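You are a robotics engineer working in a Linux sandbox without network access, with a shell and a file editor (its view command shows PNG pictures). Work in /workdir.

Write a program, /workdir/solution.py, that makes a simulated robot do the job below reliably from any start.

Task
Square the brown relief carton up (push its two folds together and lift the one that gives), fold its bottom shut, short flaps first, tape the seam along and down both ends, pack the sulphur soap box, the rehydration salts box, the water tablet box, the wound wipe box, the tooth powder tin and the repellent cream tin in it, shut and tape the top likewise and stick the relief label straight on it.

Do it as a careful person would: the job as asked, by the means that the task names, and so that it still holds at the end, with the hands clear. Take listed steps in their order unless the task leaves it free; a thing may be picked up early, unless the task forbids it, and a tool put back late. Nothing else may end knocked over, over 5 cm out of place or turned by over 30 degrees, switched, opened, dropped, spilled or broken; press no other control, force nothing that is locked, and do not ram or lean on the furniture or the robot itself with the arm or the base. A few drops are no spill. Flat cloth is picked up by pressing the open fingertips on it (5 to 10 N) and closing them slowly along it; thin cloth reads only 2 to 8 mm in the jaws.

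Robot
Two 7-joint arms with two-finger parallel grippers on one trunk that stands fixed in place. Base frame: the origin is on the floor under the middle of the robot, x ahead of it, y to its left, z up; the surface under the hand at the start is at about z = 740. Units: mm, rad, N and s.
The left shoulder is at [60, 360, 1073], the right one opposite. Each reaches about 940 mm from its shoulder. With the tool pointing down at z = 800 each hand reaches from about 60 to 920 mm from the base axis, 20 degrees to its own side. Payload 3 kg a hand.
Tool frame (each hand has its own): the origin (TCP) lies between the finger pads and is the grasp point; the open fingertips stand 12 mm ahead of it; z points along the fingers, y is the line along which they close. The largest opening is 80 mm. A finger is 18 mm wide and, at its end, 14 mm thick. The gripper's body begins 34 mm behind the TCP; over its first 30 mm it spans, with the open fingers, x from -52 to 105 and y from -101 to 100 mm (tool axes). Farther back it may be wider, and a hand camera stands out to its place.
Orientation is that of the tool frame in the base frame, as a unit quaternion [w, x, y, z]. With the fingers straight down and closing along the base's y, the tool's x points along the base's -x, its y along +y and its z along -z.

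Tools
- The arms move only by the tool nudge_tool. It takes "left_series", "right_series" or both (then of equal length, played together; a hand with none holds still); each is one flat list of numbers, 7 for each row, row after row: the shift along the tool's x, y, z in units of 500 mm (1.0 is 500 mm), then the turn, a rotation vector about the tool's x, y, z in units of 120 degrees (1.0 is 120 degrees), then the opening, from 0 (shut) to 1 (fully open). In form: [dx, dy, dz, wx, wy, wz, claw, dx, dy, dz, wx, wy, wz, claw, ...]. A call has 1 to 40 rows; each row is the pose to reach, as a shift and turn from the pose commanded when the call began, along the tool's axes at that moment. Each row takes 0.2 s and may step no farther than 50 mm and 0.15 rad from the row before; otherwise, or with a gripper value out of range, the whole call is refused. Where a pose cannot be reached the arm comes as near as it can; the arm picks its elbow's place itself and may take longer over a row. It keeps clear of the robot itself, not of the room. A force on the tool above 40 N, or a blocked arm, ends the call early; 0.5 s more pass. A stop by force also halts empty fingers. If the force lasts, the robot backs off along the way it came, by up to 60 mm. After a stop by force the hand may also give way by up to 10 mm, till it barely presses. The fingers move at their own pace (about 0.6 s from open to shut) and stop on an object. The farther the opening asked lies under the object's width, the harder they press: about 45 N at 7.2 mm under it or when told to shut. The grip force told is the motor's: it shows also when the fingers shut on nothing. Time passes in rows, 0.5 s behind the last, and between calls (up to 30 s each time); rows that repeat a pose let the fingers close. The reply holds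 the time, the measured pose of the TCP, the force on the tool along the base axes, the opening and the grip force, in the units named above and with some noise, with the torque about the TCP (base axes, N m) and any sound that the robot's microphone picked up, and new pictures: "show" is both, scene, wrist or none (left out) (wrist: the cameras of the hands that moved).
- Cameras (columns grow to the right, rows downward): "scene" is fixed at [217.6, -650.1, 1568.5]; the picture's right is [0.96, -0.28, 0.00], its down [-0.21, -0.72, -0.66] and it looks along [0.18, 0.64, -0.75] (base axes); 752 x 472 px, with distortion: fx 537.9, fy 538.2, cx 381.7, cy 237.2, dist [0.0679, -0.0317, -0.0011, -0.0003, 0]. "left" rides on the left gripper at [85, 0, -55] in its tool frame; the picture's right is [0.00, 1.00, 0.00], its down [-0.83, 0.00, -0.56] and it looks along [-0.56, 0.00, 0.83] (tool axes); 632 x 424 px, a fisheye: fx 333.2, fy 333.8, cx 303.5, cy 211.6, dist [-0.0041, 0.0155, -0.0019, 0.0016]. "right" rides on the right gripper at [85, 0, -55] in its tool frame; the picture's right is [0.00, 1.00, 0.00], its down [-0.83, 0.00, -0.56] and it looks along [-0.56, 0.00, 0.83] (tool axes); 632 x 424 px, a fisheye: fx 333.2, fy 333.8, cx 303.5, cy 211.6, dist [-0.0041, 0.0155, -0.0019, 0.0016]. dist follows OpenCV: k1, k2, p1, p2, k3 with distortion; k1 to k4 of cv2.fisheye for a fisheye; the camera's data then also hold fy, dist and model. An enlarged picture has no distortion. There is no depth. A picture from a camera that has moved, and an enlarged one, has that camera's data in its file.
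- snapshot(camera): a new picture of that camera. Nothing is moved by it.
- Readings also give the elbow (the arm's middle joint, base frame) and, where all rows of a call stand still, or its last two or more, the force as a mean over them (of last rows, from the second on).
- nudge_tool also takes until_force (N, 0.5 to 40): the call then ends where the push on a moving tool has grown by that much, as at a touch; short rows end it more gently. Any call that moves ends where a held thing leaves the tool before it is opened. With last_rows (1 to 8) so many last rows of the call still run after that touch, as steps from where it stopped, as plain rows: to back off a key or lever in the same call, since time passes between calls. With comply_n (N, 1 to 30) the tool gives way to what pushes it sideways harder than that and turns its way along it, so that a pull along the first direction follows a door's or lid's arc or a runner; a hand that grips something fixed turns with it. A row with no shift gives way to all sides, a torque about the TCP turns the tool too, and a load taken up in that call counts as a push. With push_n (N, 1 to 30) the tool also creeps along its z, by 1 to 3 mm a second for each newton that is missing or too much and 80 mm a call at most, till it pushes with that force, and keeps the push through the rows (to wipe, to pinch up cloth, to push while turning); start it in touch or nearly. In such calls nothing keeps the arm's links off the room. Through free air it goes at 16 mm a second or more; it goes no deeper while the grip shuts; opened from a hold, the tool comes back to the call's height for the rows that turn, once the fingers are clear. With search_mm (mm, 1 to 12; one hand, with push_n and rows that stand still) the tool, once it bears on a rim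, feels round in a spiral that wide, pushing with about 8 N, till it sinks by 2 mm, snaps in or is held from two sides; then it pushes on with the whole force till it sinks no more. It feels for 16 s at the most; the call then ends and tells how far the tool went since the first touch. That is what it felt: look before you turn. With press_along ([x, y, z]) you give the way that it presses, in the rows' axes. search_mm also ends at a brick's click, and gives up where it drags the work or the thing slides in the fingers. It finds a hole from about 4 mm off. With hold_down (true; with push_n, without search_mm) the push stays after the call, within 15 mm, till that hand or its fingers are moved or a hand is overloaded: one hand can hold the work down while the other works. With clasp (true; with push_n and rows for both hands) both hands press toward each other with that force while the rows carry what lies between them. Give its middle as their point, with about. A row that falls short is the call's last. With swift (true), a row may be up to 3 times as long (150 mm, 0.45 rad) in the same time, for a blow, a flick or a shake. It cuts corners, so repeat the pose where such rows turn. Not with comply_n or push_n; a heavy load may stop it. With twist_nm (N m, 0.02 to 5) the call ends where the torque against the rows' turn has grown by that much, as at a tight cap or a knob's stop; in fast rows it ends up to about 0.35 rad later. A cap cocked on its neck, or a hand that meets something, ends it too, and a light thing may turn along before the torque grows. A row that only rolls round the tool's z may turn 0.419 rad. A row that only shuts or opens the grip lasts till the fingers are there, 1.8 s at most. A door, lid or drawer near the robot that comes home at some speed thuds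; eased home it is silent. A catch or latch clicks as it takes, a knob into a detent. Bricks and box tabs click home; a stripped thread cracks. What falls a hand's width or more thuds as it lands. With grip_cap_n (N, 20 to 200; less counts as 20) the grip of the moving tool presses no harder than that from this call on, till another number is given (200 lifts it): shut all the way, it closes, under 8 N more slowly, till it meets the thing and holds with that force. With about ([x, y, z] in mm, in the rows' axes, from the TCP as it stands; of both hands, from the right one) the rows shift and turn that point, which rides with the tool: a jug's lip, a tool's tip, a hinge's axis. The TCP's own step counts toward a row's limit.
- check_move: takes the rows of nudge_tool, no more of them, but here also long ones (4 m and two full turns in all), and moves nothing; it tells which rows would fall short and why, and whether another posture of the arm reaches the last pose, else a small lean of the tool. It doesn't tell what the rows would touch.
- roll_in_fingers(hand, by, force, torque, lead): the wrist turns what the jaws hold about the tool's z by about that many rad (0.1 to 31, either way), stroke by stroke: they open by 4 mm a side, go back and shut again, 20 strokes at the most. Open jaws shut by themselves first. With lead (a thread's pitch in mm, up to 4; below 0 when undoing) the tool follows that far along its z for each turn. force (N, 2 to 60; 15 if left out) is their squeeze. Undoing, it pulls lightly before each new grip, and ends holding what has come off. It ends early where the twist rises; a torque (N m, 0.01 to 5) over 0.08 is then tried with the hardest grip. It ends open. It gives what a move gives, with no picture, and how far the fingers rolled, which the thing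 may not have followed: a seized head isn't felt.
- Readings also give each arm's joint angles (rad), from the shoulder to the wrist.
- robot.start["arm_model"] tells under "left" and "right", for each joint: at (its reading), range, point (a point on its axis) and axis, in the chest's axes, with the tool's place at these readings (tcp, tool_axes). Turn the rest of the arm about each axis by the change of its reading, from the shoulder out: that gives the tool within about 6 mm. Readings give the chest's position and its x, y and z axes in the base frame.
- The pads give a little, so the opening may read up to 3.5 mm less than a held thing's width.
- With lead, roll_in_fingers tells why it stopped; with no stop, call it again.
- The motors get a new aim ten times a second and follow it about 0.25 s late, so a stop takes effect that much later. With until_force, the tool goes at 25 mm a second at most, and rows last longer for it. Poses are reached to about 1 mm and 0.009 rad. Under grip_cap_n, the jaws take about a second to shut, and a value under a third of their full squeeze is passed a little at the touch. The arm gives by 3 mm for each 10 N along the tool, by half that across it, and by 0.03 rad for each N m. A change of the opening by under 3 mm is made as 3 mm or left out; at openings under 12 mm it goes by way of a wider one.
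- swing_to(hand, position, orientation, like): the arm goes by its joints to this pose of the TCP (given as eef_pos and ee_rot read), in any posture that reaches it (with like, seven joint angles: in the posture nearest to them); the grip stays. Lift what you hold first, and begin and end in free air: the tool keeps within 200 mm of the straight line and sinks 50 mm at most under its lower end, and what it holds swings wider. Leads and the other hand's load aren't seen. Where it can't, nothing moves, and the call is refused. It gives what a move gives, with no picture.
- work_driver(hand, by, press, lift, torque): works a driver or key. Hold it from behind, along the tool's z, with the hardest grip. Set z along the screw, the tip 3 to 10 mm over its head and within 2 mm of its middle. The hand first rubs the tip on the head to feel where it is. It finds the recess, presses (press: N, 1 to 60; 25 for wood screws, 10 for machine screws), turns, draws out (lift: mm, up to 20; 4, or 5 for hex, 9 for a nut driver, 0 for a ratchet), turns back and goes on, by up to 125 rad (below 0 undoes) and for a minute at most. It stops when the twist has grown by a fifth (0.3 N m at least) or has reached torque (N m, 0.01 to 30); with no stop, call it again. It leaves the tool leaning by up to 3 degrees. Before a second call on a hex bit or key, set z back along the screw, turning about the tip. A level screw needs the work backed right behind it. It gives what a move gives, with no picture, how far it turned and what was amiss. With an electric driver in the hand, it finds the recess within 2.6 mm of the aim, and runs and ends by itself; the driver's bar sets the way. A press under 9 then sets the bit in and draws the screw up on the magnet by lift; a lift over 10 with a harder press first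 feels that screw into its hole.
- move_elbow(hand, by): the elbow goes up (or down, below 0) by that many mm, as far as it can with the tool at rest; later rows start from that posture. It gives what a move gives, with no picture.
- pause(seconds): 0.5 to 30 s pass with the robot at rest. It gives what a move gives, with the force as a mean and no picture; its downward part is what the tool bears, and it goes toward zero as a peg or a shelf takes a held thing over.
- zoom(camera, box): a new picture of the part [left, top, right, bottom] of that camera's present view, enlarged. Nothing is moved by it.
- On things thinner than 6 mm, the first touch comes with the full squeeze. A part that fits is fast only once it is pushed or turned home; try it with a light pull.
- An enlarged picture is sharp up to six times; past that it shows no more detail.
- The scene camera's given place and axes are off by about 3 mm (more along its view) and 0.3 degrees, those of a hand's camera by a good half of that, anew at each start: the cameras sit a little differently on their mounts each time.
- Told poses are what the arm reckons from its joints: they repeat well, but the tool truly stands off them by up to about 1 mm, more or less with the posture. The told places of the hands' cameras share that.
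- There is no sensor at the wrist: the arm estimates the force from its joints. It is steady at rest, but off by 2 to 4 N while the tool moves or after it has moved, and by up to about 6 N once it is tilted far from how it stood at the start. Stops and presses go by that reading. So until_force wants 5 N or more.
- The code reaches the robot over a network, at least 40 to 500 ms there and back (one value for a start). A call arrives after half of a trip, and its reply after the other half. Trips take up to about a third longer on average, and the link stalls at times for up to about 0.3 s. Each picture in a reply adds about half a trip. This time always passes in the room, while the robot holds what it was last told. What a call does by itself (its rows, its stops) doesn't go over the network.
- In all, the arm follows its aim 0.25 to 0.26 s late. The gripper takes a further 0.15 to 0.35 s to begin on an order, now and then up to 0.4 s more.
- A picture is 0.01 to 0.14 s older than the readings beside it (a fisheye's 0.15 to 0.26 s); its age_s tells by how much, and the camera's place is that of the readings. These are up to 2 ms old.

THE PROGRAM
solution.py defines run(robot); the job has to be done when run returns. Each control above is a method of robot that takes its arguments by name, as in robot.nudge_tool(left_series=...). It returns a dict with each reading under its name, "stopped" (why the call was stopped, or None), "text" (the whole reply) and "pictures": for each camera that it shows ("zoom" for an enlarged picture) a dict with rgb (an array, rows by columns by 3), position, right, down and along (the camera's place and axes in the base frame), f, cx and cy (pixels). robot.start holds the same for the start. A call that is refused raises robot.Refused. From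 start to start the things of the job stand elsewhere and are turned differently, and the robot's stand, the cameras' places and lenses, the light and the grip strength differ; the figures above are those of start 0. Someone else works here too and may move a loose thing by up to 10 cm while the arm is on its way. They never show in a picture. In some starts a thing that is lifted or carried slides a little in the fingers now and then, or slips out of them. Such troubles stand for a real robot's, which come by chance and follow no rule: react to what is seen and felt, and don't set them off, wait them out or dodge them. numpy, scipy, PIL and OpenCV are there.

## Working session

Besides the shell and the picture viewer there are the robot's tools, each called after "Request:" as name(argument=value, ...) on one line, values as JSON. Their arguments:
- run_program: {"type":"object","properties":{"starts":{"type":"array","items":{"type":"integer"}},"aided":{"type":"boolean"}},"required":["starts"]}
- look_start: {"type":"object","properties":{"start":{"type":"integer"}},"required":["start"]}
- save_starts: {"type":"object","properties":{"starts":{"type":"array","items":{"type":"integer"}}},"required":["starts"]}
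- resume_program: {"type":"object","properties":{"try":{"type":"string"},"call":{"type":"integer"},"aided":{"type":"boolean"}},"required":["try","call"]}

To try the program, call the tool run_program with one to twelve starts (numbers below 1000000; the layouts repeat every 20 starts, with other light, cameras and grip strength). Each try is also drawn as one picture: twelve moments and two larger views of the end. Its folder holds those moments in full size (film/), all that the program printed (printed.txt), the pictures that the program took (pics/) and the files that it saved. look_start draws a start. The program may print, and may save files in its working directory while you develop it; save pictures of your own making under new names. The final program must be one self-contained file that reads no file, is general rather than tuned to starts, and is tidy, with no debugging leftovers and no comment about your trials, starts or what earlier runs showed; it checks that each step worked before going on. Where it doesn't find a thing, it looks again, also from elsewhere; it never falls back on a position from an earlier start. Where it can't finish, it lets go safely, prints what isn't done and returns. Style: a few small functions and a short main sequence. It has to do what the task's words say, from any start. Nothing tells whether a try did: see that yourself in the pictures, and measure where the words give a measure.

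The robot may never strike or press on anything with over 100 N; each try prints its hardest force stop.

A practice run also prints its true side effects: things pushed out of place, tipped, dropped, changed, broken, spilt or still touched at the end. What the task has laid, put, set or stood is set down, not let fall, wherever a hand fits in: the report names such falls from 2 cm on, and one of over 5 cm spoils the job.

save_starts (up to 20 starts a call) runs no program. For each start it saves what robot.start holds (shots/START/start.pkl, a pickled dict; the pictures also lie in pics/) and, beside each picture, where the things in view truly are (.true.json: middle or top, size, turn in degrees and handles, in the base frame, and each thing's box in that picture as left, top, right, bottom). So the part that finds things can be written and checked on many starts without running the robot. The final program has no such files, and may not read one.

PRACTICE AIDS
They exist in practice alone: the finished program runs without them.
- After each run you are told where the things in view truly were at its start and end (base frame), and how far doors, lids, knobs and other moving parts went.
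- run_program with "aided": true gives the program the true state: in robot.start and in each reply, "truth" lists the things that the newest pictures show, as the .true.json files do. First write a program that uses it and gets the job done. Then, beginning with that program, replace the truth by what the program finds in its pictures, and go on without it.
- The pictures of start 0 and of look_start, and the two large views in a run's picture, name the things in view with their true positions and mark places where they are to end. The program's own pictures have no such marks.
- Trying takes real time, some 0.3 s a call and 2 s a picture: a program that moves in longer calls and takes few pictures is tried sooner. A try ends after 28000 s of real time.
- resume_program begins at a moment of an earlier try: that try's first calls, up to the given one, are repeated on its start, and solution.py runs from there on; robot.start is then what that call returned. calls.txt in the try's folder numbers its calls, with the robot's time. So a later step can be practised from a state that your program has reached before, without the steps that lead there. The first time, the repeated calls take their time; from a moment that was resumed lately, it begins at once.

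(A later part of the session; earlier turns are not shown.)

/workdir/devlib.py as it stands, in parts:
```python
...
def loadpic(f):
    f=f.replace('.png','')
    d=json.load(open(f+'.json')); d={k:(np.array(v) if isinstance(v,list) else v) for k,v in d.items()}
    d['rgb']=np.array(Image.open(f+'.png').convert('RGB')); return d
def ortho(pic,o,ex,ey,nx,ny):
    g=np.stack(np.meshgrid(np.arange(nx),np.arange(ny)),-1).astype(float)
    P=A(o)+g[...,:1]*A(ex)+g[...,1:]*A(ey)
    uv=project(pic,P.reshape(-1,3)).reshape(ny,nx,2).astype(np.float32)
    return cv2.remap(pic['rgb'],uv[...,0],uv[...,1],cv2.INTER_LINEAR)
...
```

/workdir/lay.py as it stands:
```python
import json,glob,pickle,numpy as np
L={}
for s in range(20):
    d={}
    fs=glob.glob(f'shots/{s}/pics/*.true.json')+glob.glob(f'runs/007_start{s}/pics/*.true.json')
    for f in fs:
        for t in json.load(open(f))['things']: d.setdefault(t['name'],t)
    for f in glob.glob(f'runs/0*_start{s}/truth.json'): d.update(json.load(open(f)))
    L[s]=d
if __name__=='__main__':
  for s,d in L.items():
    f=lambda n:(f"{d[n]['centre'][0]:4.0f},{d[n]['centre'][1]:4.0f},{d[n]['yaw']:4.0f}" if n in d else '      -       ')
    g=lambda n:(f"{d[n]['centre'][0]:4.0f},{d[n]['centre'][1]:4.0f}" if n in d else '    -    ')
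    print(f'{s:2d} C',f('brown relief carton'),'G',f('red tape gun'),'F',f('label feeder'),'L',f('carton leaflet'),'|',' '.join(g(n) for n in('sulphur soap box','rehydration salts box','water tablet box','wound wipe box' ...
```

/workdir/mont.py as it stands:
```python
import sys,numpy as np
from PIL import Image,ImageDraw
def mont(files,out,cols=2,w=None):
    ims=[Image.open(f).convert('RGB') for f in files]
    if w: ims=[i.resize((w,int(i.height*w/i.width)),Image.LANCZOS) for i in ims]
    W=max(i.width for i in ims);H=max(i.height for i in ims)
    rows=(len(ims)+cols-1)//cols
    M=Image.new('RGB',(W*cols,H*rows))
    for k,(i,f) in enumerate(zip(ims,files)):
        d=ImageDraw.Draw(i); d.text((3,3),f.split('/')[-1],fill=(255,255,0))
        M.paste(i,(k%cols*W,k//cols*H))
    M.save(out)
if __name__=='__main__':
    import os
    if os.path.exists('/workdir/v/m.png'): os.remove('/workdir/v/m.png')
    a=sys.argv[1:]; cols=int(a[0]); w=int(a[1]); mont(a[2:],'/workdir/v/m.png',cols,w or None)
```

Request:
run_program(starts=[10,11,12,13,14,15,16,17,18,19], aided=true)

```text
start 10: the program ran to its end; ended at 5 s after 2 calls; force stops 0; side effects: none; picture: runs/034_start10/film.png
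truly, at the start (base frame, mm): brown relief carton middle [463.0, -234.0, 742.0], turned -61.0 degrees; sulphur soap box middle [334.0, -41.0, 754.0], turned 179.0 degrees; brown relief carton inside top [428.0, -253.0, 838.0], turned -61.0 degrees; rehydration salts box middle [566.0, 240.0, 756.0], turned 114.0 degrees; water tablet box middle [351.0, 184.0, 752.0], turned 132.0 degrees; wound wipe box middle [458.0, 172.0, 755.0], turned -92.0 degrees; tooth powder tin middle [400.0, 43.0, 757.0], turned -89.0 degrees; repellent cream tin middle [672.0, 155.0, 754.0], turned 103.0 degrees; relief label middle [586.0, 12.0, 815.0], turned -82.0 degrees; label feeder middle [613.0, 16.0, 777.0], turned -82.0 degrees; brown relief carton back top flap middle [637.0, -354.0, 752.0], turned to 0.0 degrees (shut 90.0, open 0.0); brown relief carton back wall middle [555.0, -399.0, 752.0], turned to 178.0 degrees (shut 90.0, open 0.0); brown relief carton left top flap middle [534.0, -177.0, 749.0], turned to 0.0 degrees (shut 90.0, open 0.0); brown relief carton front top flap middle [545.0, -188.0, 742.0], turned to 0.0 degrees (shut 90.0, open 0.0); brown relief carton left wall middle [455.0, -220.0, 749.0], turned to 2.0 degrees (shut 90.0, open 0.0); brown relief carton back bottom flap middle [473.0, -445.0, 752.0], turned to 0.0 degrees (shut 90.0, open 0.0)
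truly, at the end (base frame, mm): brown relief carton middle [463.0, -234.0, 742.0], turned -61.0 degrees; sulphur soap box middle [334.0, -41.0, 754.0], turned 179.0 degrees; brown relief carton inside top [428.0, -253.0, 838.0], turned -61.0 degrees; rehydration salts box middle [566.0, 240.0, 756.0], turned 114.0 degrees; water tablet box middle [351.0, 184.0, 752.0], turned 132.0 degrees; wound wipe box middle [458.0, 172.0, 755.0], turned -92.0 degrees; tooth powder tin middle [400.0, 43.0, 757.0], turned -89.0 degrees; repellent cream tin middle [672.0, 155.0, 754.0], turned 103.0 degrees; relief label middle [586.0, 12.0, 815.0], turned -82.0 degrees; brown relief carton back wall middle [555.0, -399.0, 752.0], turned to 178.0 degrees (shut 90.0, open 0.0); brown relief carton back bottom flap middle [473.0, -445.0, 752.0], turned to 0.0 degrees (shut 90.0, open 0.0); brown relief carton back top flap middle [637.0, -354.0, 752.0], turned to 0.0 degrees (shut 90.0, open 0.0); brown relief carton right bottom flap middle [484.0, -456.0, 745.0], turned to -0.0 degrees (shut 90.0, open 0.0); label feeder middle [613.0, 16.0, 777.0], turned -82.0 degrees; brown relief carton left wall middle [455.0, -220.0, 749.0], turned to 2.0 degrees (shut 90.0, open 0.0); brown relief carton left bottom flap middle [377.0, -264.0, 749.0], turned to 0.0 degrees (shut 90.0, open 0.0)
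truly, parts that move: brown relief carton back top flap turns from 90 (shut) to 0 (open) degrees: 0 at the start, 0 to 0 on the way, 0 at the end; brown relief carton back wall turns from 90 (shut) to 0 (open) degrees: 178 at the start, 178 to 178 on the way, 178 at the end; brown relief carton left top flap turns from 90 (shut) to 0 (open) degrees: 0 at the start, 0 to 0 on the way, 0 at the end; brown relief carton front top flap turns from 90 (shut) to 0 (open) degrees: 0 at the start, 0 to 0 on the way, 0 at the end; brown relief carton left wall turns from 90 (shut) to 0 (open) degrees: 2 at the start, 2 to 2 on the way, 2 at the end; brown relief carton back bottom flap turns from 90 (shut) to 0 (open) degrees: 0 at the start, 0 to 0 on the way, 0 at the end; brown relief carton left bottom flap turns from 90 (shut) to 0 (open) degrees: 0 at the start, 0 to 0 on the way, 0 at the end; brown relief carton front bottom flap turns from 90 (shut) to 0 (open) degrees: 0 at the start, 0 to 0 on the way, 0 at the end

start 11: the program ran to its end; ended at 4 s after 2 calls; force stops 0; side effects: none; picture: runs/034_start11/film.png
truly, at the start (base frame, mm): brown relief carton middle [376.0, -173.0, 742.0], turned -92.0 degrees; sulphur soap box middle [291.0, 48.0, 754.0], turned -173.0 degrees; brown relief carton inside top [336.0, -172.0, 838.0], turned -92.0 degrees; rehydration salts box middle [373.0, 207.0, 756.0], turned 99.0 degrees; water tablet box middle [249.0, 248.0, 752.0], turned 87.0 degrees; wound wipe box middle [373.0, 17.0, 755.0], turned 89.0 degrees; tooth powder tin middle [618.0, 247.0, 757.0], turned 124.0 degrees; repellent cream tin middle [496.0, 250.0, 754.0], turned 163.0 degrees; relief label middle [516.0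, 66.0, 815.0], turned -90.0 degrees; brown relief carton left top flap middle [466.0, -160.0, 749.0], turned to 0.0 degrees (shut 90.0, open 0.0); brown relief carton front top flap middle [470.0, -176.0, 742.0], turned to 0.0 degrees (shut 90.0, open 0.0); brown relief carton left wall middle [376.0, -158.0, 749.0], turned to 2.0 degrees (shut 90.0, open 0.0); label feeder middle [544.0, 66.0, 777.0], turned -90.0 degrees; carton leaflet middle [757.0, -230.0, 873.0], turned -90.0 degrees; brown relief carton left bottom flap middle [286.0, -155.0, 749.0], turned to 0.0 degrees (shut 90.0, open 0.0); brown relief carton front bottom flap middle [282.0, -170.0, 742.0], turned to 0.0 degrees (shut 90.0, open 0.0)
truly, at the end (base frame, mm): brown relief carton middle [376.0, -173.0, 742.0], turned -92.0 degrees; sulphur soap box middle [291.0, 48.0, 754.0], turned -173.0 degrees; brown relief carton inside top [336.0, -172.0, 838.0], turned -92.0 degrees; rehydration salts box middle [373.0, 207.0, 756.0], turned 99.0 degrees; water tablet box middle [249.0, 248.0, 752.0], turned 87.0 degrees; wound wipe box middle [373.0, 17.0, 755.0], turned 89.0 degrees; tooth powder tin middle [618.0, 247.0, 757.0], turned 124.0 degrees; repellent cream tin middle [496.0, 250.0, 754.0], turned 163.0 degrees; relief label middle [516.0, 66.0, 815.0], turned -90.0 degrees; label feeder middle [544.0, 66.0, 777.0], turned -90.0 degrees; brown relief carton back top flap middle [465.0, -365.0, 752.0], turned to 0.0 degrees (shut 90.0, open 0.0); carton leaflet middle [757.0, -230.0, 873.0], turned -90.0 degrees; red tape gun middle [427.0, -551.0, 769.0], turned 2.0 degrees; brown relief carton back wall middle [371.0, -363.0, 752.0], turned to 178.0 degrees (shut 90.0, open 0.0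); brown relief carton front top flap middle [470.0, -176.0, 742.0], turned to 0.0 degrees (shut 90.0, open 0.0); brown relief carton left top flap middle [466.0, -160.0, 749.0], turned to 0.0 degrees (shut 90.0, open 0.0)
truly, parts that move: brown relief carton left top flap turns from 90 (shut) to 0 (open) degrees: 0 at the start, 0 to 0 on the way, 0 at the end; brown relief carton front top flap turns from 90 (shut) to 0 (open) degrees: 0 at the start, 0 to 0 on the way, 0 at the end; brown relief carton left wall turns from 90 (shut) to 0 (open) degrees: 2 at the start, 2 to 2 on the way, 2 at the end; brown relief carton left bottom flap turns from 90 (shut) to 0 (open) degrees: 0 at the start, 0 to 0 on the way, 0 at the end; brown relief carton front bottom flap turns from 90 (shut) to 0 (open) degrees: 0 at the start, 0 to 0 on the way, 0 at the end; brown relief carton back top flap turns from 90 (shut) to 0 (open) degrees: 0 at the start, 0 to 0 on the way, 0 at the end; brown relief carton back wall turns from 90 (shut) to 0 (open) degrees: 178 at the start, 178 to 178 on the way, 178 at the end

start 12: the program ran to its end; ended at 5 s after 2 calls; force stops 0; side effects: none; picture: runs/034_start12/film.png
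truly, at the start (base frame, mm): brown relief carton middle [436.0, -162.0, 742.0], turned -105.0 degrees; sulphur soap box middle [505.0, 200.0, 754.0], turned 8.0 degrees; brown relief carton inside top [398.0, -152.0, 838.0], turned -105.0 degrees; rehydration salts box middle [337.0, 177.0, 756.0], turned -81.0 degrees; water tablet box middle [254.0, 208.0, 752.0], turned 110.0 degrees; wound wipe box middle [309.0, 56.0, 755.0], turned -45.0 degrees; tooth powder tin middle [648.0, 189.0, 757.0], turned -63.0 degrees; repellent cream tin middle [421.0, 210.0, 754.0], turned -178.0 degrees; relief label middle [508.0, 59.0, 815.0], turned -88.0 degrees; carton leaflet middle [772.0, -321.0, 873.0], turned -101.0 degrees; brown relief carton left top flap middle [527.0, -170.0, 749.0], turned to 0.0 degrees (shut 90.0, open 0.0); brown relief carton front top flap middle [527.0, -186.0, 742.0], turned to 0.0 degrees (shut 90.0, open 0.0); label feeder middle [536.0, 60.0, 777.0], turned -88.0 degrees; brown relief carton back top flap middle [478.0, -369.0, 752.0], turned to 0.0 degrees (shut 90.0, open 0.0); brown relief carton left wall middle [440.0, -147.0, 749.0], turned to 2.0 degrees (shut 90.0, open 0.0); brown relief carton right top flap middle [471.0, -383.0, 745.0], turned to -0.0 degrees (shut 90.0, open 0.0)
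truly, at the end (base frame, mm): brown relief carton middle [436.0, -162.0, 742.0], turned -105.0 degrees; sulphur soap box middle [505.0, 200.0, 754.0], turned 8.0 degrees; brown relief carton inside top [398.0, -152.0, 838.0], turned -105.0 degrees; rehydration salts box middle [337.0, 177.0, 756.0], turned -81.0 degrees; water tablet box middle [254.0, 208.0, 752.0], turned 110.0 degrees; wound wipe box middle [309.0, 56.0, 755.0], turned -45.0 degrees; tooth powder tin middle [648.0, 189.0, 757.0], turned -63.0 degrees; repellent cream tin middle [421.0, 210.0, 754.0], turned -178.0 degrees; relief label middle [508.0, 59.0, 815.0], turned -88.0 degrees; label feeder middle [536.0, 60.0, 777.0], turned -88.0 degrees; brown relief carton back top flap middle [478.0, -369.0, 752.0], turned to 0.0 degrees (shut 90.0, open 0.0); carton leaflet middle [772.0, -321.0, 873.0], turned -101.0 degrees; brown relief carton right top flap middle [471.0, -383.0, 745.0], turned to -0.0 degrees (shut 90.0, open 0.0); brown relief carton back wall middle [387.0, -345.0, 752.0], turned to 178.0 degrees (shut 90.0, open 0.0); brown relief carton right wall middle [384.0, -360.0, 745.0], turned to 2.0 degrees (shut 90.0, open 0.0); brown relief carton front top flap middle [527.0, -186.0, 742.0], turned to 0.0 degrees (shut 90.0, open 0.0)
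truly, parts that move: brown relief carton left top flap turns from 90 (shut) to 0 (open) degrees: 0 at the start, 0 to 0 on the way, 0 at the end; brown relief carton front top flap turns from 90 (shut) to 0 (open) degrees: 0 at the start, 0 to 0 on the way, 0 at the end; brown relief carton back top flap turns from 90 (shut) to 0 (open) degrees: 0 at the start, 0 to 0 on the way, 0 at the end; brown relief carton left wall turns from 90 (shut) to 0 (open) degrees: 2 at the start, 2 to 2 on the way, 2 at the end; brown relief carton right top flap turns from 90 (shut) to 0 (open) degrees: -0 at the start, -0 to -0 on the way, -0 at the end; brown relief carton back wall turns from 90 (shut) to 0 (open) degrees: 178 at the start, 178 to 178 on the way, 178 at the end; brown relief carton right wall turns from 90 (shut) to 0 (open) degrees: 2 at the start, 2 to 2 on the way, 2 at the end

start 13: the program ran to its end; ended at 4 s after 2 calls; force stops 0; side effects: none; picture: runs/034_start13/film.png
truly, at the start (base frame, mm): brown relief carton middle [499.0, -118.0, 742.0], turned -80.0 degrees; sulphur soap box middle [387.0, 60.0, 754.0], turned -27.0 degrees; brown relief carton inside top [460.0, -125.0, 838.0], turned -80.0 degrees; rehydration salts box middle [722.0, 307.0, 756.0], turned 33.0 degrees; water tablet box middle [386.0, 143.0, 752.0], turned -10.0 degrees; wound wipe box middle [536.0, 74.0, 755.0], turned -112.0 degrees; tooth powder tin middle [534.0, 289.0, 757.0], turned 113.0 degrees; repellent cream tin middle [521.0, 176.0, 754.0], turned 162.0 degrees; relief label middle [628.0, 98.0, 815.0], turned -81.0 degrees; brown relief carton back wall middle [531.0, -305.0, 752.0], turned to 178.0 degrees (shut 90.0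, open 0.0); brown relief carton right wall middle [533.0, -320.0, 745.0], turned to 2.0 degrees (shut 90.0, open 0.0); brown relief carton back top flap middle [623.0, -290.0, 752.0], turned to 0.0 degrees (shut 90.0, open 0.0); brown relief carton back bottom flap middle [438.0, -321.0, 752.0], turned to 0.0 degrees (shut 90.0, open 0.0); brown relief carton right top flap middle [622.0, -305.0, 745.0], turned to -0.0 degrees (shut 90.0, open 0.0); brown relief carton right bottom flap middle [445.0, -335.0, 745.0], turned to -0.0 degrees (shut 90.0, open 0.0); label feeder middle [656.0, 103.0, 777.0], turned -81.0 degrees
truly, at the end (base frame, mm): brown relief carton middle [499.0, -118.0, 742.0], turned -80.0 degrees; sulphur soap box middle [387.0, 60.0, 754.0], turned -27.0 degrees; brown relief carton inside top [460.0, -125.0, 838.0], turned -80.0 degrees; rehydration salts box middle [722.0, 307.0, 756.0], turned 33.0 degrees; water tablet box middle [386.0, 143.0, 752.0], turned -10.0 degrees; wound wipe box middle [536.0, 74.0, 755.0], turned -112.0 degrees; tooth powder tin middle [534.0, 289.0, 757.0], turned 113.0 degrees; repellent cream tin middle [521.0, 176.0, 754.0], turned 162.0 degrees; relief label middle [628.0, 98.0, 815.0], turned -81.0 degrees; label feeder middle [656.0, 103.0, 777.0], turned -81.0 degrees; brown relief carton back wall middle [531.0, -305.0, 752.0], turned to 178.0 degrees (shut 90.0, open 0.0); red tape gun middle [537.0, -512.0, 769.0], turned -16.0 degrees; brown relief carton right wall middle [533.0, -320.0, 745.0], turned to 2.0 degrees (shut 90.0, open 0.0); brown relief carton back bottom flap middle [438.0, -321.0, 752.0], turned to 0.0 degrees (shut 90.0, open 0.0); brown relief carton back top flap middle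 [623.0, -290.0, 752.0], turned to 0.0 degrees (shut 90.0, open 0.0); brown relief carton right bottom flap middle [445.0, -335.0, 745.0], turned to -0.0 degrees (shut 90.0, open 0.0)
truly, parts that move: brown relief carton back wall turns from 90 (shut) to 0 (open) degrees: 178 at the start, 178 to 178 on the way, 178 at the end; brown relief carton right wall turns from 90 (shut) to 0 (open) degrees: 2 at the start, 2 to 2 on the way, 2 at the end; brown relief carton back top flap turns from 90 (shut) to 0 (open) degrees: 0 at the start, 0 to 0 on the way, 0 at the end; brown relief carton back bottom flap turns from 90 (shut) to 0 (open) degrees: 0 at the start, 0 to 0 on the way, 0 at the end; brown relief carton right top flap turns from 90 (shut) to 0 (open) degrees: -0 at the start, -0 to -0 on the way, -0 at the end; brown relief carton right bottom flap turns from 90 (shut) to 0 (open) degrees: -0 at the start, -0 to -0 on the way, -0 at the end

start 14: the program ran to its end; ended at 5 s after 2 calls; force stops 0; side effects: none; picture: runs/034_start14/film.png
truly, at the start (base frame, mm): brown relief carton middle [543.0, -70.0, 742.0], turned -82.0 degrees; sulphur soap box middle [427.0, 424.0, 754.0], turned 177.0 degrees; brown relief carton inside top [504.0, -76.0, 838.0], turned -82.0 degrees; rehydration salts box middle [501.0, 317.0, 756.0], turned -134.0 degrees; water tablet box middle [416.0, 283.0, 752.0], turned -94.0 degrees; wound wipe box middle [517.0, 197.0, 755.0], turned -154.0 degrees; tooth powder tin middle [652.0, 412.0, 757.0], turned -103.0 degrees; repellent cream tin middle [611.0, 332.0, 754.0], turned 160.0 degrees; relief label middle [634.0, 172.0, 815.0], turned -75.0 degrees; brown relief carton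 back wall middle [570.0, -258.0, 752.0], turned to 178.0 degrees (shut 90.0, open 0.0); brown relief carton left wall middle [541.0, -55.0, 749.0], turned to 2.0 degrees (shut 90.0, open 0.0); brown relief carton back top flap middle [663.0, -245.0, 752.0], turned to 0.0 degrees (shut 90.0, open 0.0); brown relief carton right wall middle [573.0, -273.0, 745.0], turned to 2.0 degrees (shut 90.0, open 0.0); brown relief carton left top flap middle [630.0, -42.0, 749.0], turned to 0.0 degrees (shut 90.0, open 0.0); brown relief carton front top flap middle [636.0, -57.0, 742.0], turned to 0.0 degrees (shut 90.0, open 0.0); brown relief carton back bottom flap middle [478.0, -271.0, 752.0], turned to 0.0 degrees (shut 90.0, open 0.0)
truly, at the end (base frame, mm): brown relief carton middle [543.0, -70.0, 742.0], turned -82.0 degrees; sulphur soap box middle [427.0, 424.0, 754.0], turned 177.0 degrees; brown relief carton inside top [504.0, -76.0, 838.0], turned -82.0 degrees; rehydration salts box middle [501.0, 317.0, 756.0], turned -134.0 degrees; water tablet box middle [416.0, 283.0, 752.0], turned -94.0 degrees; wound wipe box middle [517.0, 197.0, 755.0], turned -154.0 degrees; tooth powder tin middle [652.0, 412.0, 757.0], turned -103.0 degrees; repellent cream tin middle [611.0, 332.0, 754.0], turned 160.0 degrees; relief label middle [634.0, 172.0, 815.0], turned -75.0 degrees; label feeder middle [661.0, 179.0, 777.0], turned -75.0 degrees; red tape gun middle [604.0, -487.0, 769.0], turned 30.0 degrees; brown relief carton back bottom flap middle [478.0, -271.0, 752.0], turned to 0.0 degrees (shut 90.0, open 0.0); brown relief carton back wall middle [570.0, -258.0, 752.0], turned to 178.0 degrees (shut 90.0, open 0.0); brown relief carton right bottom flap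 middle [484.0, -286.0, 745.0], turned to -0.0 degrees (shut 90.0, open 0.0); brown relief carton right wall middle [573.0, -273.0, 745.0], turned to 2.0 degrees (shut 90.0, open 0.0); brown relief carton back top flap middle [663.0, -245.0, 752.0], turned to 0.0 degrees (shut 90.0, open 0.0)
truly, parts that move: brown relief carton back wall turns from 90 (shut) to 0 (open) degrees: 178 at the start, 178 to 178 on the way, 178 at the end; brown relief carton left wall turns from 90 (shut) to 0 (open) degrees: 2 at the start, 2 to 2 on the way, 2 at the end; brown relief carton back top flap turns from 90 (shut) to 0 (open) degrees: 0 at the start, 0 to 0 on the way, 0 at the end; brown relief carton right wall turns from 90 (shut) to 0 (open) degrees: 2 at the start, 2 to 2 on the way, 2 at the end; brown relief carton left top flap turns from 90 (shut) to 0 (open) degrees: 0 at the start, 0 to 0 on the way, 0 at the end; brown relief carton front top flap turns from 90 (shut) to 0 (open) degrees: 0 at the start, 0 to 0 on the way, 0 at the end; brown relief carton back bottom flap turns from 90 (shut) to 0 (open) degrees: 0 at the start, 0 to 0 on the way, 0 at the end; brown relief carton right bottom flap turns from 90 (shut) to 0 (open) degrees: -0 at the start, -0 to -0 on the way, -0 at the end

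start 15: the program ran to its end; ended at 5 s after 2 calls; force stops 0; side effects: none; picture: runs/034_start15/film.png
truly, at the start (base frame, mm): brown relief carton middle [530.0, -264.0, 742.0], turned -79.0 degrees; sulphur soap box middle [396.0, -105.0, 754.0], turned -109.0 degrees; brown relief carton inside top [491.0, -271.0, 838.0], turned -79.0 degrees; rehydration salts box middle [766.0, 114.0, 756.0], turned 64.0 degrees; water tablet box middle [514.0, 139.0, 752.0], turned -55.0 degrees; wound wipe box middle [490.0, -62.0, 755.0], turned -99.0 degrees; tooth powder tin middle [489.0, 224.0, 757.0], turned -6.0 degrees; repellent cream tin middle [605.0, 232.0, 754.0], turned 2.0 degrees; relief label middle [626.0, -37.0, 815.0], turned -90.0 degrees; brown relief carton left bottom flap middle [438.0, -266.0, 749.0], turned to 0.0 degrees (shut 90.0, open 0.0); brown relief carton front bottom flap middle [437.0, -281.0, 742.0], turned to 0.0 degrees (shut 90.0, open 0.0); brown relief carton left wall middle [527.0, -249.0, 749.0], turned to 2.0 degrees (shut 90.0, open 0.0); brown relief carton back bottom flap middle [472.0, -468.0, 752.0], turned to 0.0 degrees (shut 90.0, open 0.0); brown relief carton back wall middle [565.0, -451.0, 752.0], turned to 178.0 degrees (shut 90.0, open 0.0); brown relief carton right bottom flap middle [479.0, -482.0, 745.0], turned to -0.0 degrees (shut 90.0, open 0.0); brown relief carton left top flap middle [615.0, -233.0, 749.0], turned to 0.0 degrees (shut 90.0, open 0.0)
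truly, at the end (base frame, mm): brown relief carton middle [530.0, -264.0, 742.0], turned -79.0 degrees; sulphur soap box middle [396.0, -105.0, 754.0], turned -109.0 degrees; brown relief carton inside top [491.0, -271.0, 838.0], turned -79.0 degrees; rehydration salts box middle [766.0, 114.0, 756.0], turned 64.0 degrees; water tablet box middle [514.0, 139.0, 752.0], turned -55.0 degrees; wound wipe box middle [490.0, -62.0, 755.0], turned -99.0 degrees; tooth powder tin middle [489.0, 224.0, 757.0], turned -6.0 degrees; repellent cream tin middle [605.0, 232.0, 754.0], turned 2.0 degrees; relief label middle [626.0, -37.0, 815.0], turned -90.0 degrees; brown relief carton back wall middle [565.0, -451.0, 752.0], turned to 178.0 degrees (shut 90.0, open 0.0); brown relief carton back bottom flap middle [472.0, -468.0, 752.0], turned to 0.0 degrees (shut 90.0, open 0.0); brown relief carton back top flap middle [657.0, -433.0, 752.0], turned to 0.0 degrees (shut 90.0, open 0.0); brown relief carton right bottom flap middle [479.0, -482.0, 745.0], turned to -0.0 degrees (shut 90.0, open 0.0); brown relief carton left wall middle [527.0, -249.0, 749.0], turned to 2.0 degrees (shut 90.0, open 0.0); brown relief carton left bottom flap middle [438.0, -266.0, 749.0], turned to 0.0 degrees (shut 90.0, open 0.0); brown relief carton front bottom flap middle [437.0, -281.0, 742.0], turned to 0.0 degrees (shut 90.0, open 0.0)
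truly, parts that move: brown relief carton left bottom flap turns from 90 (shut) to 0 (open) degrees: 0 at the start, 0 to 0 on the way, 0 at the end; brown relief carton front bottom flap turns from 90 (shut) to 0 (open) degrees: 0 at the start, 0 to 0 on the way, 0 at the end; brown relief carton left wall turns from 90 (shut) to 0 (open) degrees: 2 at the start, 2 to 2 on the way, 2 at the end; brown relief carton back bottom flap turns from 90 (shut) to 0 (open) degrees: 0 at the start, 0 to 0 on the way, 0 at the end; brown relief carton back wall turns from 90 (shut) to 0 (open) degrees: 178 at the start, 178 to 178 on the way, 178 at the end; brown relief carton right bottom flap turns from 90 (shut) to 0 (open) degrees: -0 at the start, -0 to -0 on the way, -0 at the end; brown relief carton left top flap turns from 90 (shut) to 0 (open) degrees: 0 at the start, 0 to 0 on the way, 0 at the end; brown relief carton front top flap turns from 90 (shut) to 0 (open) degrees: 0 at the start, 0 to 0 on the way, 0 at the end

start 16: the program ran to its end; ended at 6 s after 2 calls; force stops 0; side effects: none; picture: runs/034_start16/film.png
truly, at the start (base frame, mm): brown relief carton middle [644.0, -76.0, 742.0], turned -95.0 degrees; sulphur soap box middle [534.0, 99.0, 754.0], turned -11.0 degrees; brown relief carton inside top [604.0, -72.0, 838.0], turned -95.0 degrees; rehydration salts box middle [445.0, 315.0, 756.0], turned 152.0 degrees; water tablet box middle [413.0, 216.0, 752.0], turned -117.0 degrees; wound wipe box middle [596.0, 334.0, 755.0], turned -139.0 degrees; tooth powder tin middle [714.0, 231.0, 757.0], turned -91.0 degrees; repellent cream tin middle [731.0, 310.0, 754.0], turned -135.0 degrees; relief label middle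 [666.0, 116.0, 815.0], turned -90.0 degrees; brown relief carton left bottom flap middle [555.0, -53.0, 749.0], turned to 0.0 degrees (shut 90.0, open 0.0); brown relief carton front bottom flap middle [550.0, -67.0, 742.0], turned to 0.0 degrees (shut 90.0, open 0.0); brown relief carton left wall middle [645.0, -61.0, 749.0], turned to 2.0 degrees (shut 90.0, open 0.0); brown relief carton back bottom flap middle [532.0, -256.0, 752.0], turned to 0.0 degrees (shut 90.0, open 0.0); brown relief carton right bottom flap middle [535.0, -272.0, 745.0], turned to -0.0 degrees (shut 90.0, open 0.0); brown relief carton back wall middle [626.0, -265.0, 752.0], turned to 178.0 degrees (shut 90.0, open 0.0); brown relief carton right wall middle [624.0, -280.0, 745.0], turned to 2.0 degrees (shut 90.0, open 0.0)
truly, at the end (base frame, mm): brown relief carton middle [644.0, -76.0, 742.0], turned -95.0 degrees; sulphur soap box middle [534.0, 99.0, 754.0], turned -11.0 degrees; brown relief carton inside top [604.0, -72.0, 838.0], turned -95.0 degrees; rehydration salts box middle [445.0, 315.0, 756.0], turned 152.0 degrees; water tablet box middle [413.0, 216.0, 752.0], turned -117.0 degrees; wound wipe box middle [596.0, 334.0, 755.0], turned -139.0 degrees; tooth powder tin middle [714.0, 231.0, 757.0], turned -91.0 degrees; repellent cream tin middle [731.0, 310.0, 754.0], turned -135.0 degrees; relief label middle [666.0, 116.0, 815.0], turned -90.0 degrees; red tape gun middle [577.0, -501.0, 769.0], turned 2.0 degrees; label feeder middle [694.0, 116.0, 777.0], turned -90.0 degrees; brown relief carton back bottom flap middle [532.0, -256.0, 752.0], turned to 0.0 degrees (shut 90.0, open 0.0); brown relief carton right bottom flap middle [535.0, -272.0, 745.0], turned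 to -0.0 degrees (shut 90.0, open 0.0); brown relief carton back wall middle [626.0, -265.0, 752.0], turned to 178.0 degrees (shut 90.0, open 0.0); brown relief carton right wall middle [624.0, -280.0, 745.0], turned to 2.0 degrees (shut 90.0, open 0.0); brown relief carton back top flap middle [719.0, -274.0, 752.0], turned to 0.0 degrees (shut 90.0, open 0.0)
truly, parts that move: brown relief carton left bottom flap turns from 90 (shut) to 0 (open) degrees: 0 at the start, 0 to 0 on the way, 0 at the end; brown relief carton front bottom flap turns from 90 (shut) to 0 (open) degrees: 0 at the start, 0 to 0 on the way, 0 at the end; brown relief carton left wall turns from 90 (shut) to 0 (open) degrees: 2 at the start, 2 to 2 on the way, 2 at the end; brown relief carton back bottom flap turns from 90 (shut) to 0 (open) degrees: 0 at the start, 0 to 0 on the way, 0 at the end; brown relief carton right bottom flap turns from 90 (shut) to 0 (open) degrees: -0 at the start, -0 to -0 on the way, -0 at the end; brown relief carton back wall turns from 90 (shut) to 0 (open) degrees: 178 at the start, 178 to 178 on the way, 178 at the end; brown relief carton right wall turns from 90 (shut) to 0 (open) degrees: 2 at the start, 2 to 2 on the way, 2 at the end; brown relief carton back top flap turns from 90 (shut) to 0 (open) degrees: 0 at the start, 0 to 0 on the way, 0 at the end

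start 17: the program ran to its end; ended at 5 s after 2 calls; force stops 0; side effects: none; picture: runs/034_start17/film.png
truly, at the start (base frame, mm): brown relief carton middle [387.0, -175.0, 742.0], turned -90.0 degrees; sulphur soap box middle [297.0, 211.0, 754.0], turned -5.0 degrees; brown relief carton inside top [347.0, -175.0, 838.0], turned -90.0 degrees; rehydration salts box middle [501.0, 220.0, 756.0], turned -17.0 degrees; water tablet box middle [307.0, 50.0, 752.0], turned -115.0 degrees; wound wipe box middle [411.0, 142.0, 755.0], turned 71.0 degrees; tooth powder tin middle [292.0, 140.0, 757.0], turned -169.0 degrees; repellent cream tin middle [548.0, 134.0, 754.0], turned -90.0 degrees; relief label middle [516.0, 16.0, 815.0], turned -90.0 degrees; brown relief carton left top flap middle [477.0, -160.0, 749.0], turned to 0.0 degrees (shut 90.0, open 0.0); brown relief carton front top flap middle [481.0, -175.0, 742.0], turned to 0.0 degrees (shut 90.0, open 0.0); carton leaflet middle [757.0, -280.0, 873.0], turned -90.0 degrees; brown relief carton left wall middle [387.0, -160.0, 749.0], turned to 2.0 degrees (shut 90.0, open 0.0); brown relief carton back top flap middle [480.0, -365.0, 752.0], turned to 0.0 degrees (shut 90.0, open 0.0); label feeder middle [544.0, 16.0, 777.0], turned -90.0 degrees; brown relief carton right top flap middle [476.0, -380.0, 745.0], turned to -0.0 degrees (shut 90.0, open 0.0)
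truly, at the end (base frame, mm): brown relief carton middle [387.0, -175.0, 742.0], turned -90.0 degrees; sulphur soap box middle [297.0, 211.0, 754.0], turned -5.0 degrees; brown relief carton inside top [347.0, -175.0, 838.0], turned -90.0 degrees; rehydration salts box middle [501.0, 220.0, 756.0], turned -17.0 degrees; water tablet box middle [307.0, 50.0, 752.0], turned -115.0 degrees; wound wipe box middle [411.0, 142.0, 755.0], turned 71.0 degrees; tooth powder tin middle [292.0, 140.0, 757.0], turned -169.0 degrees; repellent cream tin middle [548.0, 134.0, 754.0], turned -90.0 degrees; relief label middle [516.0, 16.0, 815.0], turned -90.0 degrees; brown relief carton back top flap middle [480.0, -365.0, 752.0], turned to 0.0 degrees (shut 90.0, open 0.0); carton leaflet middle [757.0, -280.0, 873.0], turned -90.0 degrees; brown relief carton right top flap middle [476.0, -380.0, 745.0], turned to -0.0 degrees (shut 90.0, open 0.0); label feeder middle [544.0, 16.0, 777.0], turned -90.0 degrees; brown relief carton back wall middle [386.0, -365.0, 752.0], turned to 178.0 degrees (shut 90.0, open 0.0); brown relief carton right wall middle [386.0, -380.0, 745.0], turned to 2.0 degrees (shut 90.0, open 0.0); red tape gun middle [427.0, -601.0, 769.0], turned 2.0 degrees
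truly, parts that move: brown relief carton left top flap turns from 90 (shut) to 0 (open) degrees: 0 at the start, 0 to 0 on the way, 0 at the end; brown relief carton front top flap turns from 90 (shut) to 0 (open) degrees: 0 at the start, 0 to 0 on the way, 0 at the end; brown relief carton left wall turns from 90 (shut) to 0 (open) degrees: 2 at the start, 2 to 2 on the way, 2 at the end; brown relief carton back top flap turns from 90 (shut) to 0 (open) degrees: 0 at the start, 0 to 0 on the way, 0 at the end; brown relief carton right top flap turns from 90 (shut) to 0 (open) degrees: -0 at the start, -0 to -0 on the way, -0 at the end; brown relief carton back wall turns from 90 (shut) to 0 (open) degrees: 178 at the start, 178 to 178 on the way, 178 at the end; brown relief carton right wall turns from 90 (shut) to 0 (open) degrees: 2 at the start, 2 to 2 on the way, 2 at the end

start 18: the program ran to its end; ended at 4 s after 2 calls; force stops 0; side effects: none; picture: runs/034_start18/film.png
truly, at the start (base frame, mm): brown relief carton middle [528.0, -201.0, 742.0], turned -65.0 degrees; sulphur soap box middle [488.0, 115.0, 754.0], turned 52.0 degrees; brown relief carton inside top [492.0, -217.0, 838.0], turned -65.0 degrees; rehydration salts box middle [755.0, 233.0, 756.0], turned 175.0 degrees; water tablet box middle [507.0, 254.0, 752.0], turned 73.0 degrees; wound wipe box middle [603.0, 31.0, 755.0], turned -162.0 degrees; tooth powder tin middle [610.0, 198.0, 757.0], turned -156.0 degrees; repellent cream tin middle [790.0, 125.0, 754.0], turned 9.0 degrees; relief label middle [716.0, 16.0, 815.0], turned -90.0 degrees; brown relief carton back wall middle [606.0, -373.0, 752.0], turned to 178.0 degrees (shut 90.0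, open 0.0); brown relief carton back top flap middle [692.0, -334.0, 752.0], turned to 0.0 degrees (shut 90.0, open 0.0); brown relief carton back bottom flap middle [521.0, -412.0, 752.0], turned to 0.0 degrees (shut 90.0, open 0.0); brown relief carton right bottom flap middle [531.0, -424.0, 745.0], turned to -0.0 degrees (shut 90.0, open 0.0); brown relief carton left wall middle [521.0, -187.0, 749.0], turned to 2.0 degrees (shut 90.0, open 0.0); brown relief carton front top flap middle [613.0, -162.0, 742.0], turned to 0.0 degrees (shut 90.0, open 0.0); brown relief carton left top flap middle [603.0, -149.0, 749.0], turned to 0.0 degrees (shut 90.0, open 0.0)
truly, at the end (base frame, mm): brown relief carton middle [528.0, -201.0, 742.0], turned -65.0 degrees; sulphur soap box middle [488.0, 115.0, 754.0], turned 52.0 degrees; brown relief carton inside top [492.0, -217.0, 838.0], turned -65.0 degrees; rehydration salts box middle [755.0, 233.0, 756.0], turned 175.0 degrees; water tablet box middle [507.0, 254.0, 752.0], turned 73.0 degrees; wound wipe box middle [603.0, 31.0, 755.0], turned -162.0 degrees; tooth powder tin middle [610.0, 198.0, 757.0], turned -156.0 degrees; repellent cream tin middle [790.0, 125.0, 754.0], turned 9.0 degrees; relief label middle [716.0, 16.0, 815.0], turned -90.0 degrees; brown relief carton back bottom flap middle [521.0, -412.0, 752.0], turned to 0.0 degrees (shut 90.0, open 0.0); brown relief carton back wall middle [606.0, -373.0, 752.0], turned to 178.0 degrees (shut 90.0, open 0.0); brown relief carton right bottom flap middle [531.0, -424.0, 745.0], turned to -0.0 degrees (shut 90.0, open 0.0); brown relief carton back top flap middle [692.0, -334.0, 752.0], turned to 0.0 degrees (shut 90.0, open 0.0); brown relief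 carton left bottom flap middle [439.0, -224.0, 749.0], turned to 0.0 degrees (shut 90.0, open 0.0); brown relief carton front bottom flap middle [442.0, -240.0, 742.0], turned to 0.0 degrees (shut 90.0, open 0.0); brown relief carton left wall middle [521.0, -187.0, 749.0], turned to 2.0 degrees (shut 90.0, open 0.0)
truly, parts that move: brown relief carton back wall turns from 90 (shut) to 0 (open) degrees: 178 at the start, 178 to 178 on the way, 178 at the end; brown relief carton back top flap turns from 90 (shut) to 0 (open) degrees: 0 at the start, 0 to 0 on the way, 0 at the end; brown relief carton back bottom flap turns from 90 (shut) to 0 (open) degrees: 0 at the start, 0 to 0 on the way, 0 at the end; brown relief carton right bottom flap turns from 90 (shut) to 0 (open) degrees: -0 at the start, -0 to -0 on the way, -0 at the end; brown relief carton left wall turns from 90 (shut) to 0 (open) degrees: 2 at the start, 2 to 2 on the way, 2 at the end; brown relief carton front top flap turns from 90 (shut) to 0 (open) degrees: 0 at the start, 0 to 0 on the way, 0 at the end; brown relief carton left top flap turns from 90 (shut) to 0 (open) degrees: 0 at the start, 0 to 0 on the way, 0 at the end; brown relief carton left bottom flap turns from 90 (shut) to 0 (open) degrees: 0 at the start, 0 to 0 on the way, 0 at the end

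start 19: the program ran to its end; ended at 3 s after 2 calls; force stops 0; side effects: none; picture: runs/034_start19/film.png
truly, at the start (base frame, mm): brown relief carton middle [601.0, -200.0, 742.0], turned -100.0 degrees; sulphur soap box middle [514.0, -3.0, 754.0], turned -74.0 degrees; brown relief carton inside top [562.0, -193.0, 838.0], turned -100.0 degrees; rehydration salts box middle [614.0, -23.0, 756.0], turned -97.0 degrees; water tablet box middle [674.0, 210.0, 752.0], turned 104.0 degrees; wound wipe box middle [609.0, 98.0, 755.0], turned -24.0 degrees; tooth powder tin middle [481.0, 86.0, 757.0], turned -2.0 degrees; repellent cream tin middle [803.0, 138.0, 754.0], turned 15.0 degrees; relief label middle [744.0, 12.0, 815.0], turned -100.0 degrees; brown relief carton back bottom flap middle [474.0, -370.0, 752.0], turned to 0.0 degrees (shut 90.0, open 0.0); brown relief carton right bottom flap middle [475.0, -385.0, 745.0], turned to -0.0 degrees (shut 90.0, open 0.0); brown relief carton back wall middle [566.0, -387.0, 752.0], turned to 178.0 degrees (shut 90.0, open 0.0); brown relief carton front bottom flap middle [508.0, -183.0, 742.0], turned to 0.0 degrees (shut 90.0, open 0.0); brown relief carton left bottom flap middle [515.0, -169.0, 749.0], turned to 0.0 degrees (shut 90.0, open 0.0); brown relief carton left wall middle [603.0, -185.0, 749.0], turned to 2.0 degrees (shut 90.0, open 0.0); brown relief carton back top flap middle [659.0, -404.0, 752.0], turned to 0.0 degrees (shut 90.0, open 0.0)
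truly, at the end (base frame, mm): brown relief carton middle [601.0, -200.0, 742.0], turned -100.0 degrees; sulphur soap box middle [514.0, -3.0, 754.0], turned -74.0 degrees; brown relief carton inside top [562.0, -193.0, 838.0], turned -100.0 degrees; rehydration salts box middle [614.0, -23.0, 756.0], turned -97.0 degrees; water tablet box middle [674.0, 210.0, 752.0], turned 104.0 degrees; wound wipe box middle [609.0, 98.0, 755.0], turned -24.0 degrees; tooth powder tin middle [481.0, 86.0, 757.0], turned -2.0 degrees; repellent cream tin middle [803.0, 138.0, 754.0], turned 15.0 degrees; relief label middle [744.0, 12.0, 815.0], turned -100.0 degrees; brown relief carton back wall middle [566.0, -387.0, 752.0], turned to 178.0 degrees (shut 90.0, open 0.0); brown relief carton back bottom flap middle [474.0, -370.0, 752.0], turned to 0.0 degrees (shut 90.0, open 0.0); brown relief carton right bottom flap middle [475.0, -385.0, 745.0], turned to -0.0 degrees (shut 90.0, open 0.0); brown relief carton back top flap middle [659.0, -404.0, 752.0], turned to 0.0 degrees (shut 90.0, open 0.0); red tape gun middle [613.0, -582.0, 769.0], turned 12.0 degrees; brown relief carton left wall middle [603.0, -185.0, 749.0], turned to 2.0 degrees (shut 90.0, open 0.0); brown relief carton left bottom flap middle [515.0, -169.0, 749.0], turned to 0.0 degrees (shut 90.0, open 0.0)
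truly, parts that move: brown relief carton back bottom flap turns from 90 (shut) to 0 (open) degrees: 0 at the start, 0 to 0 on the way, 0 at the end; brown relief carton right bottom flap turns from 90 (shut) to 0 (open) degrees: -0 at the start, -0 to -0 on the way, -0 at the end; brown relief carton back wall turns from 90 (shut) to 0 (open) degrees: 178 at the start, 178 to 178 on the way, 178 at the end; brown relief carton front bottom flap turns from 90 (shut) to 0 (open) degrees: 0 at the start, 0 to 0 on the way, 0 at the end; brown relief carton left bottom flap turns from 90 (shut) to 0 (open) degrees: 0 at the start, 0 to 0 on the way, 0 at the end; brown relief carton left wall turns from 90 (shut) to 0 (open) degrees: 2 at the start, 2 to 2 on the way, 2 at the end; brown relief carton back top flap turns from 90 (shut) to 0 (open) degrees: 0 at the start, 0 to 0 on the way, 0 at the end
```

```bash
cd /workdir; python3 lay.py | cut -c1-75; python3 mont.py 3 500 runs/034_start1[0,2,4,6,8,9]/pics/002_right.png
```

```text
 0 C  465, -46, -77 G  439,-458,   0 F  568, 159,-101 L       -        |  2
 1 C  435,-172, -69 G       -        F  481,  63, -82 L       -        |  2
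 2 C  474,-235, -77 G       -        F  683, -25, -92 L       -        |  4
 3 C  403, -85, -90 G  427,-501,   2 F  544, 116, -90 L  757,-180, -90 |  2
 4 C  419,-103, -78 G  579,-460, -22 F       -        L       -        |  5
 5 C  608, -55,-125 G  616,-495,  -2 F  710, 172, -87 L       -        |  4
 6 C  471,-220, -70 G       -        F  666,   1,-103 L       -        |  3
 7 C  403, -85, -90 G  427,-501,   2 F  544, 116, -90 L  757,-180, -90 |  4
 8 C  403,-235, -90 G       -        F  544, -34, -90 L  757,-330, -90 |  2
 9 C  503,-135, -90 G  527,-551,   2 F  644,  66, -90 L  857,-230, -90 |  4
10 C  463,-234, -61 G       -        F  613,  16, -82 L       -        |  3
11 C  376,-173, -92 G  427,-551,   2 F  544,  66, -90 L  757,-230, -90 |  2
12 C  436,-162,-105 G       -        F  536,  60, -88 L  772,-321,-101 |  5
13 C  499,-118, -80 G  537,-512, -16 F  656, 103, -81 L       -        |  3
14 C  543, -70, -82 G  604,-487,  30 F  661, 179, -75 L       -        |  4
15 C  530,-264, -79 G       -        F       -        L       -        |  3
16 C  644, -76, -95 G  577,-501,   2 F  694, 116, -90 L       -        |  5
17 C  387,-175, -90 G  427,-601,   2 F  544,  16, -90 L  757,-280, -90 |  2
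18 C  528,-201, -65 G       -        F       -        L       -        |  4
19 C  601,-200,-100 G  613,-582,  12 F       -        L       -        |  5
```

View /workdir/v/m.png

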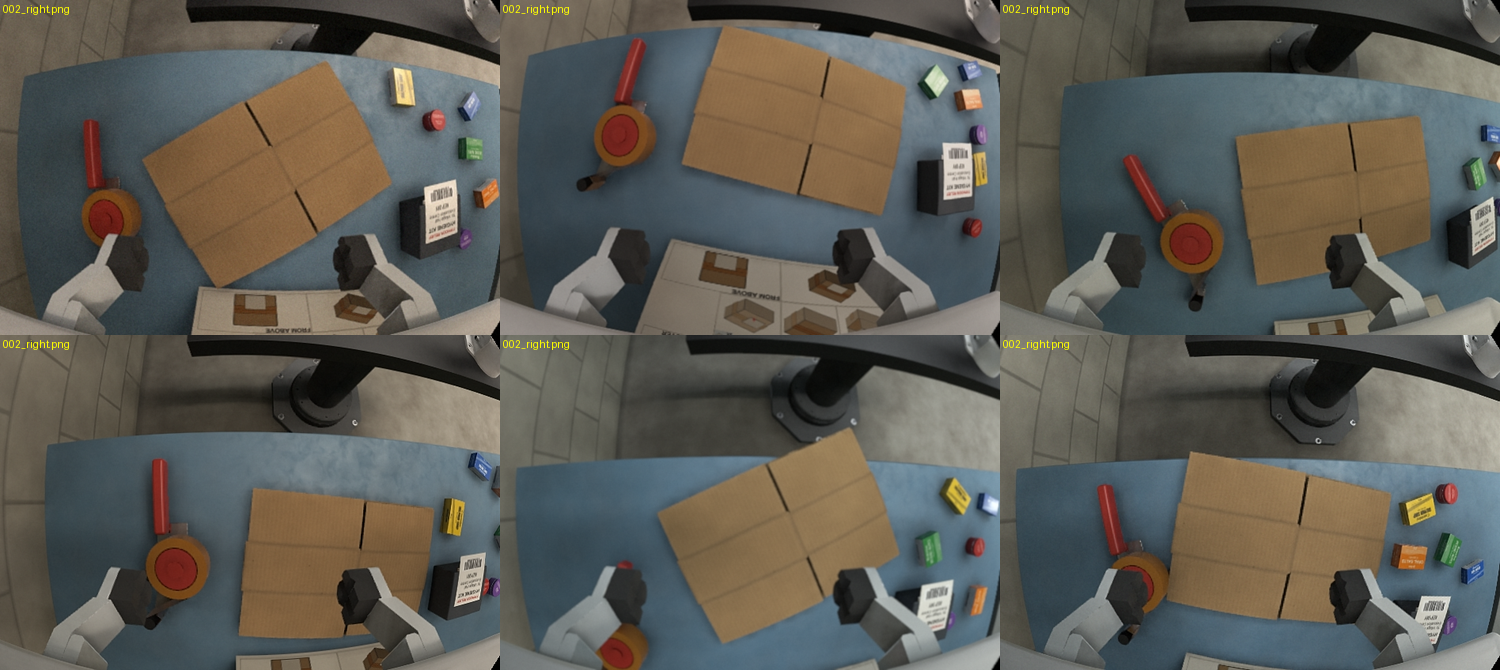

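```bash
cd /workdir; cat > map20.py <<'EOF'
from devlib import *
ims=[]
for s in range(20):
    d=f'runs/007_start{s}' if s<10 else f'runs/034_start{s}'
    l,r=loadpic(d+'/pics/002_left'),loadpic(d+'/pics/002_right')
    k=4; o=[1000,550,740]; nx,ny=1550//k,850//k
    a,b=[ortho(p,o,[0,-k,0],[-k,0,0],nx,ny) for p in(l,r)]
    c=(550+60)//k; a[:,c:]=b[:,c:]; a=np.ascontiguousarray(a)
    for x in(200,400,600,800): cv2.line(a,(0,(1000-x)//k),(nx,(1000-x)//k),(255,255,0),1)
    for y in(400,0,-400,-800): cv2.line(a,((550-y)//k,0),((550-y)//k,ny),(255,255,0),1)
    cv2.putText(a,str(s),(3,20),0,.7,(255,255,255),2); ims.append(a)
Image.fromarray(np.vstack([np.hstack(ims[i:i+4]) for i in range(0,20,4)])).save('v/m1.png')
EOF
rm -f v/m1.png; python3 map20.py
```

```text
(no output)
```

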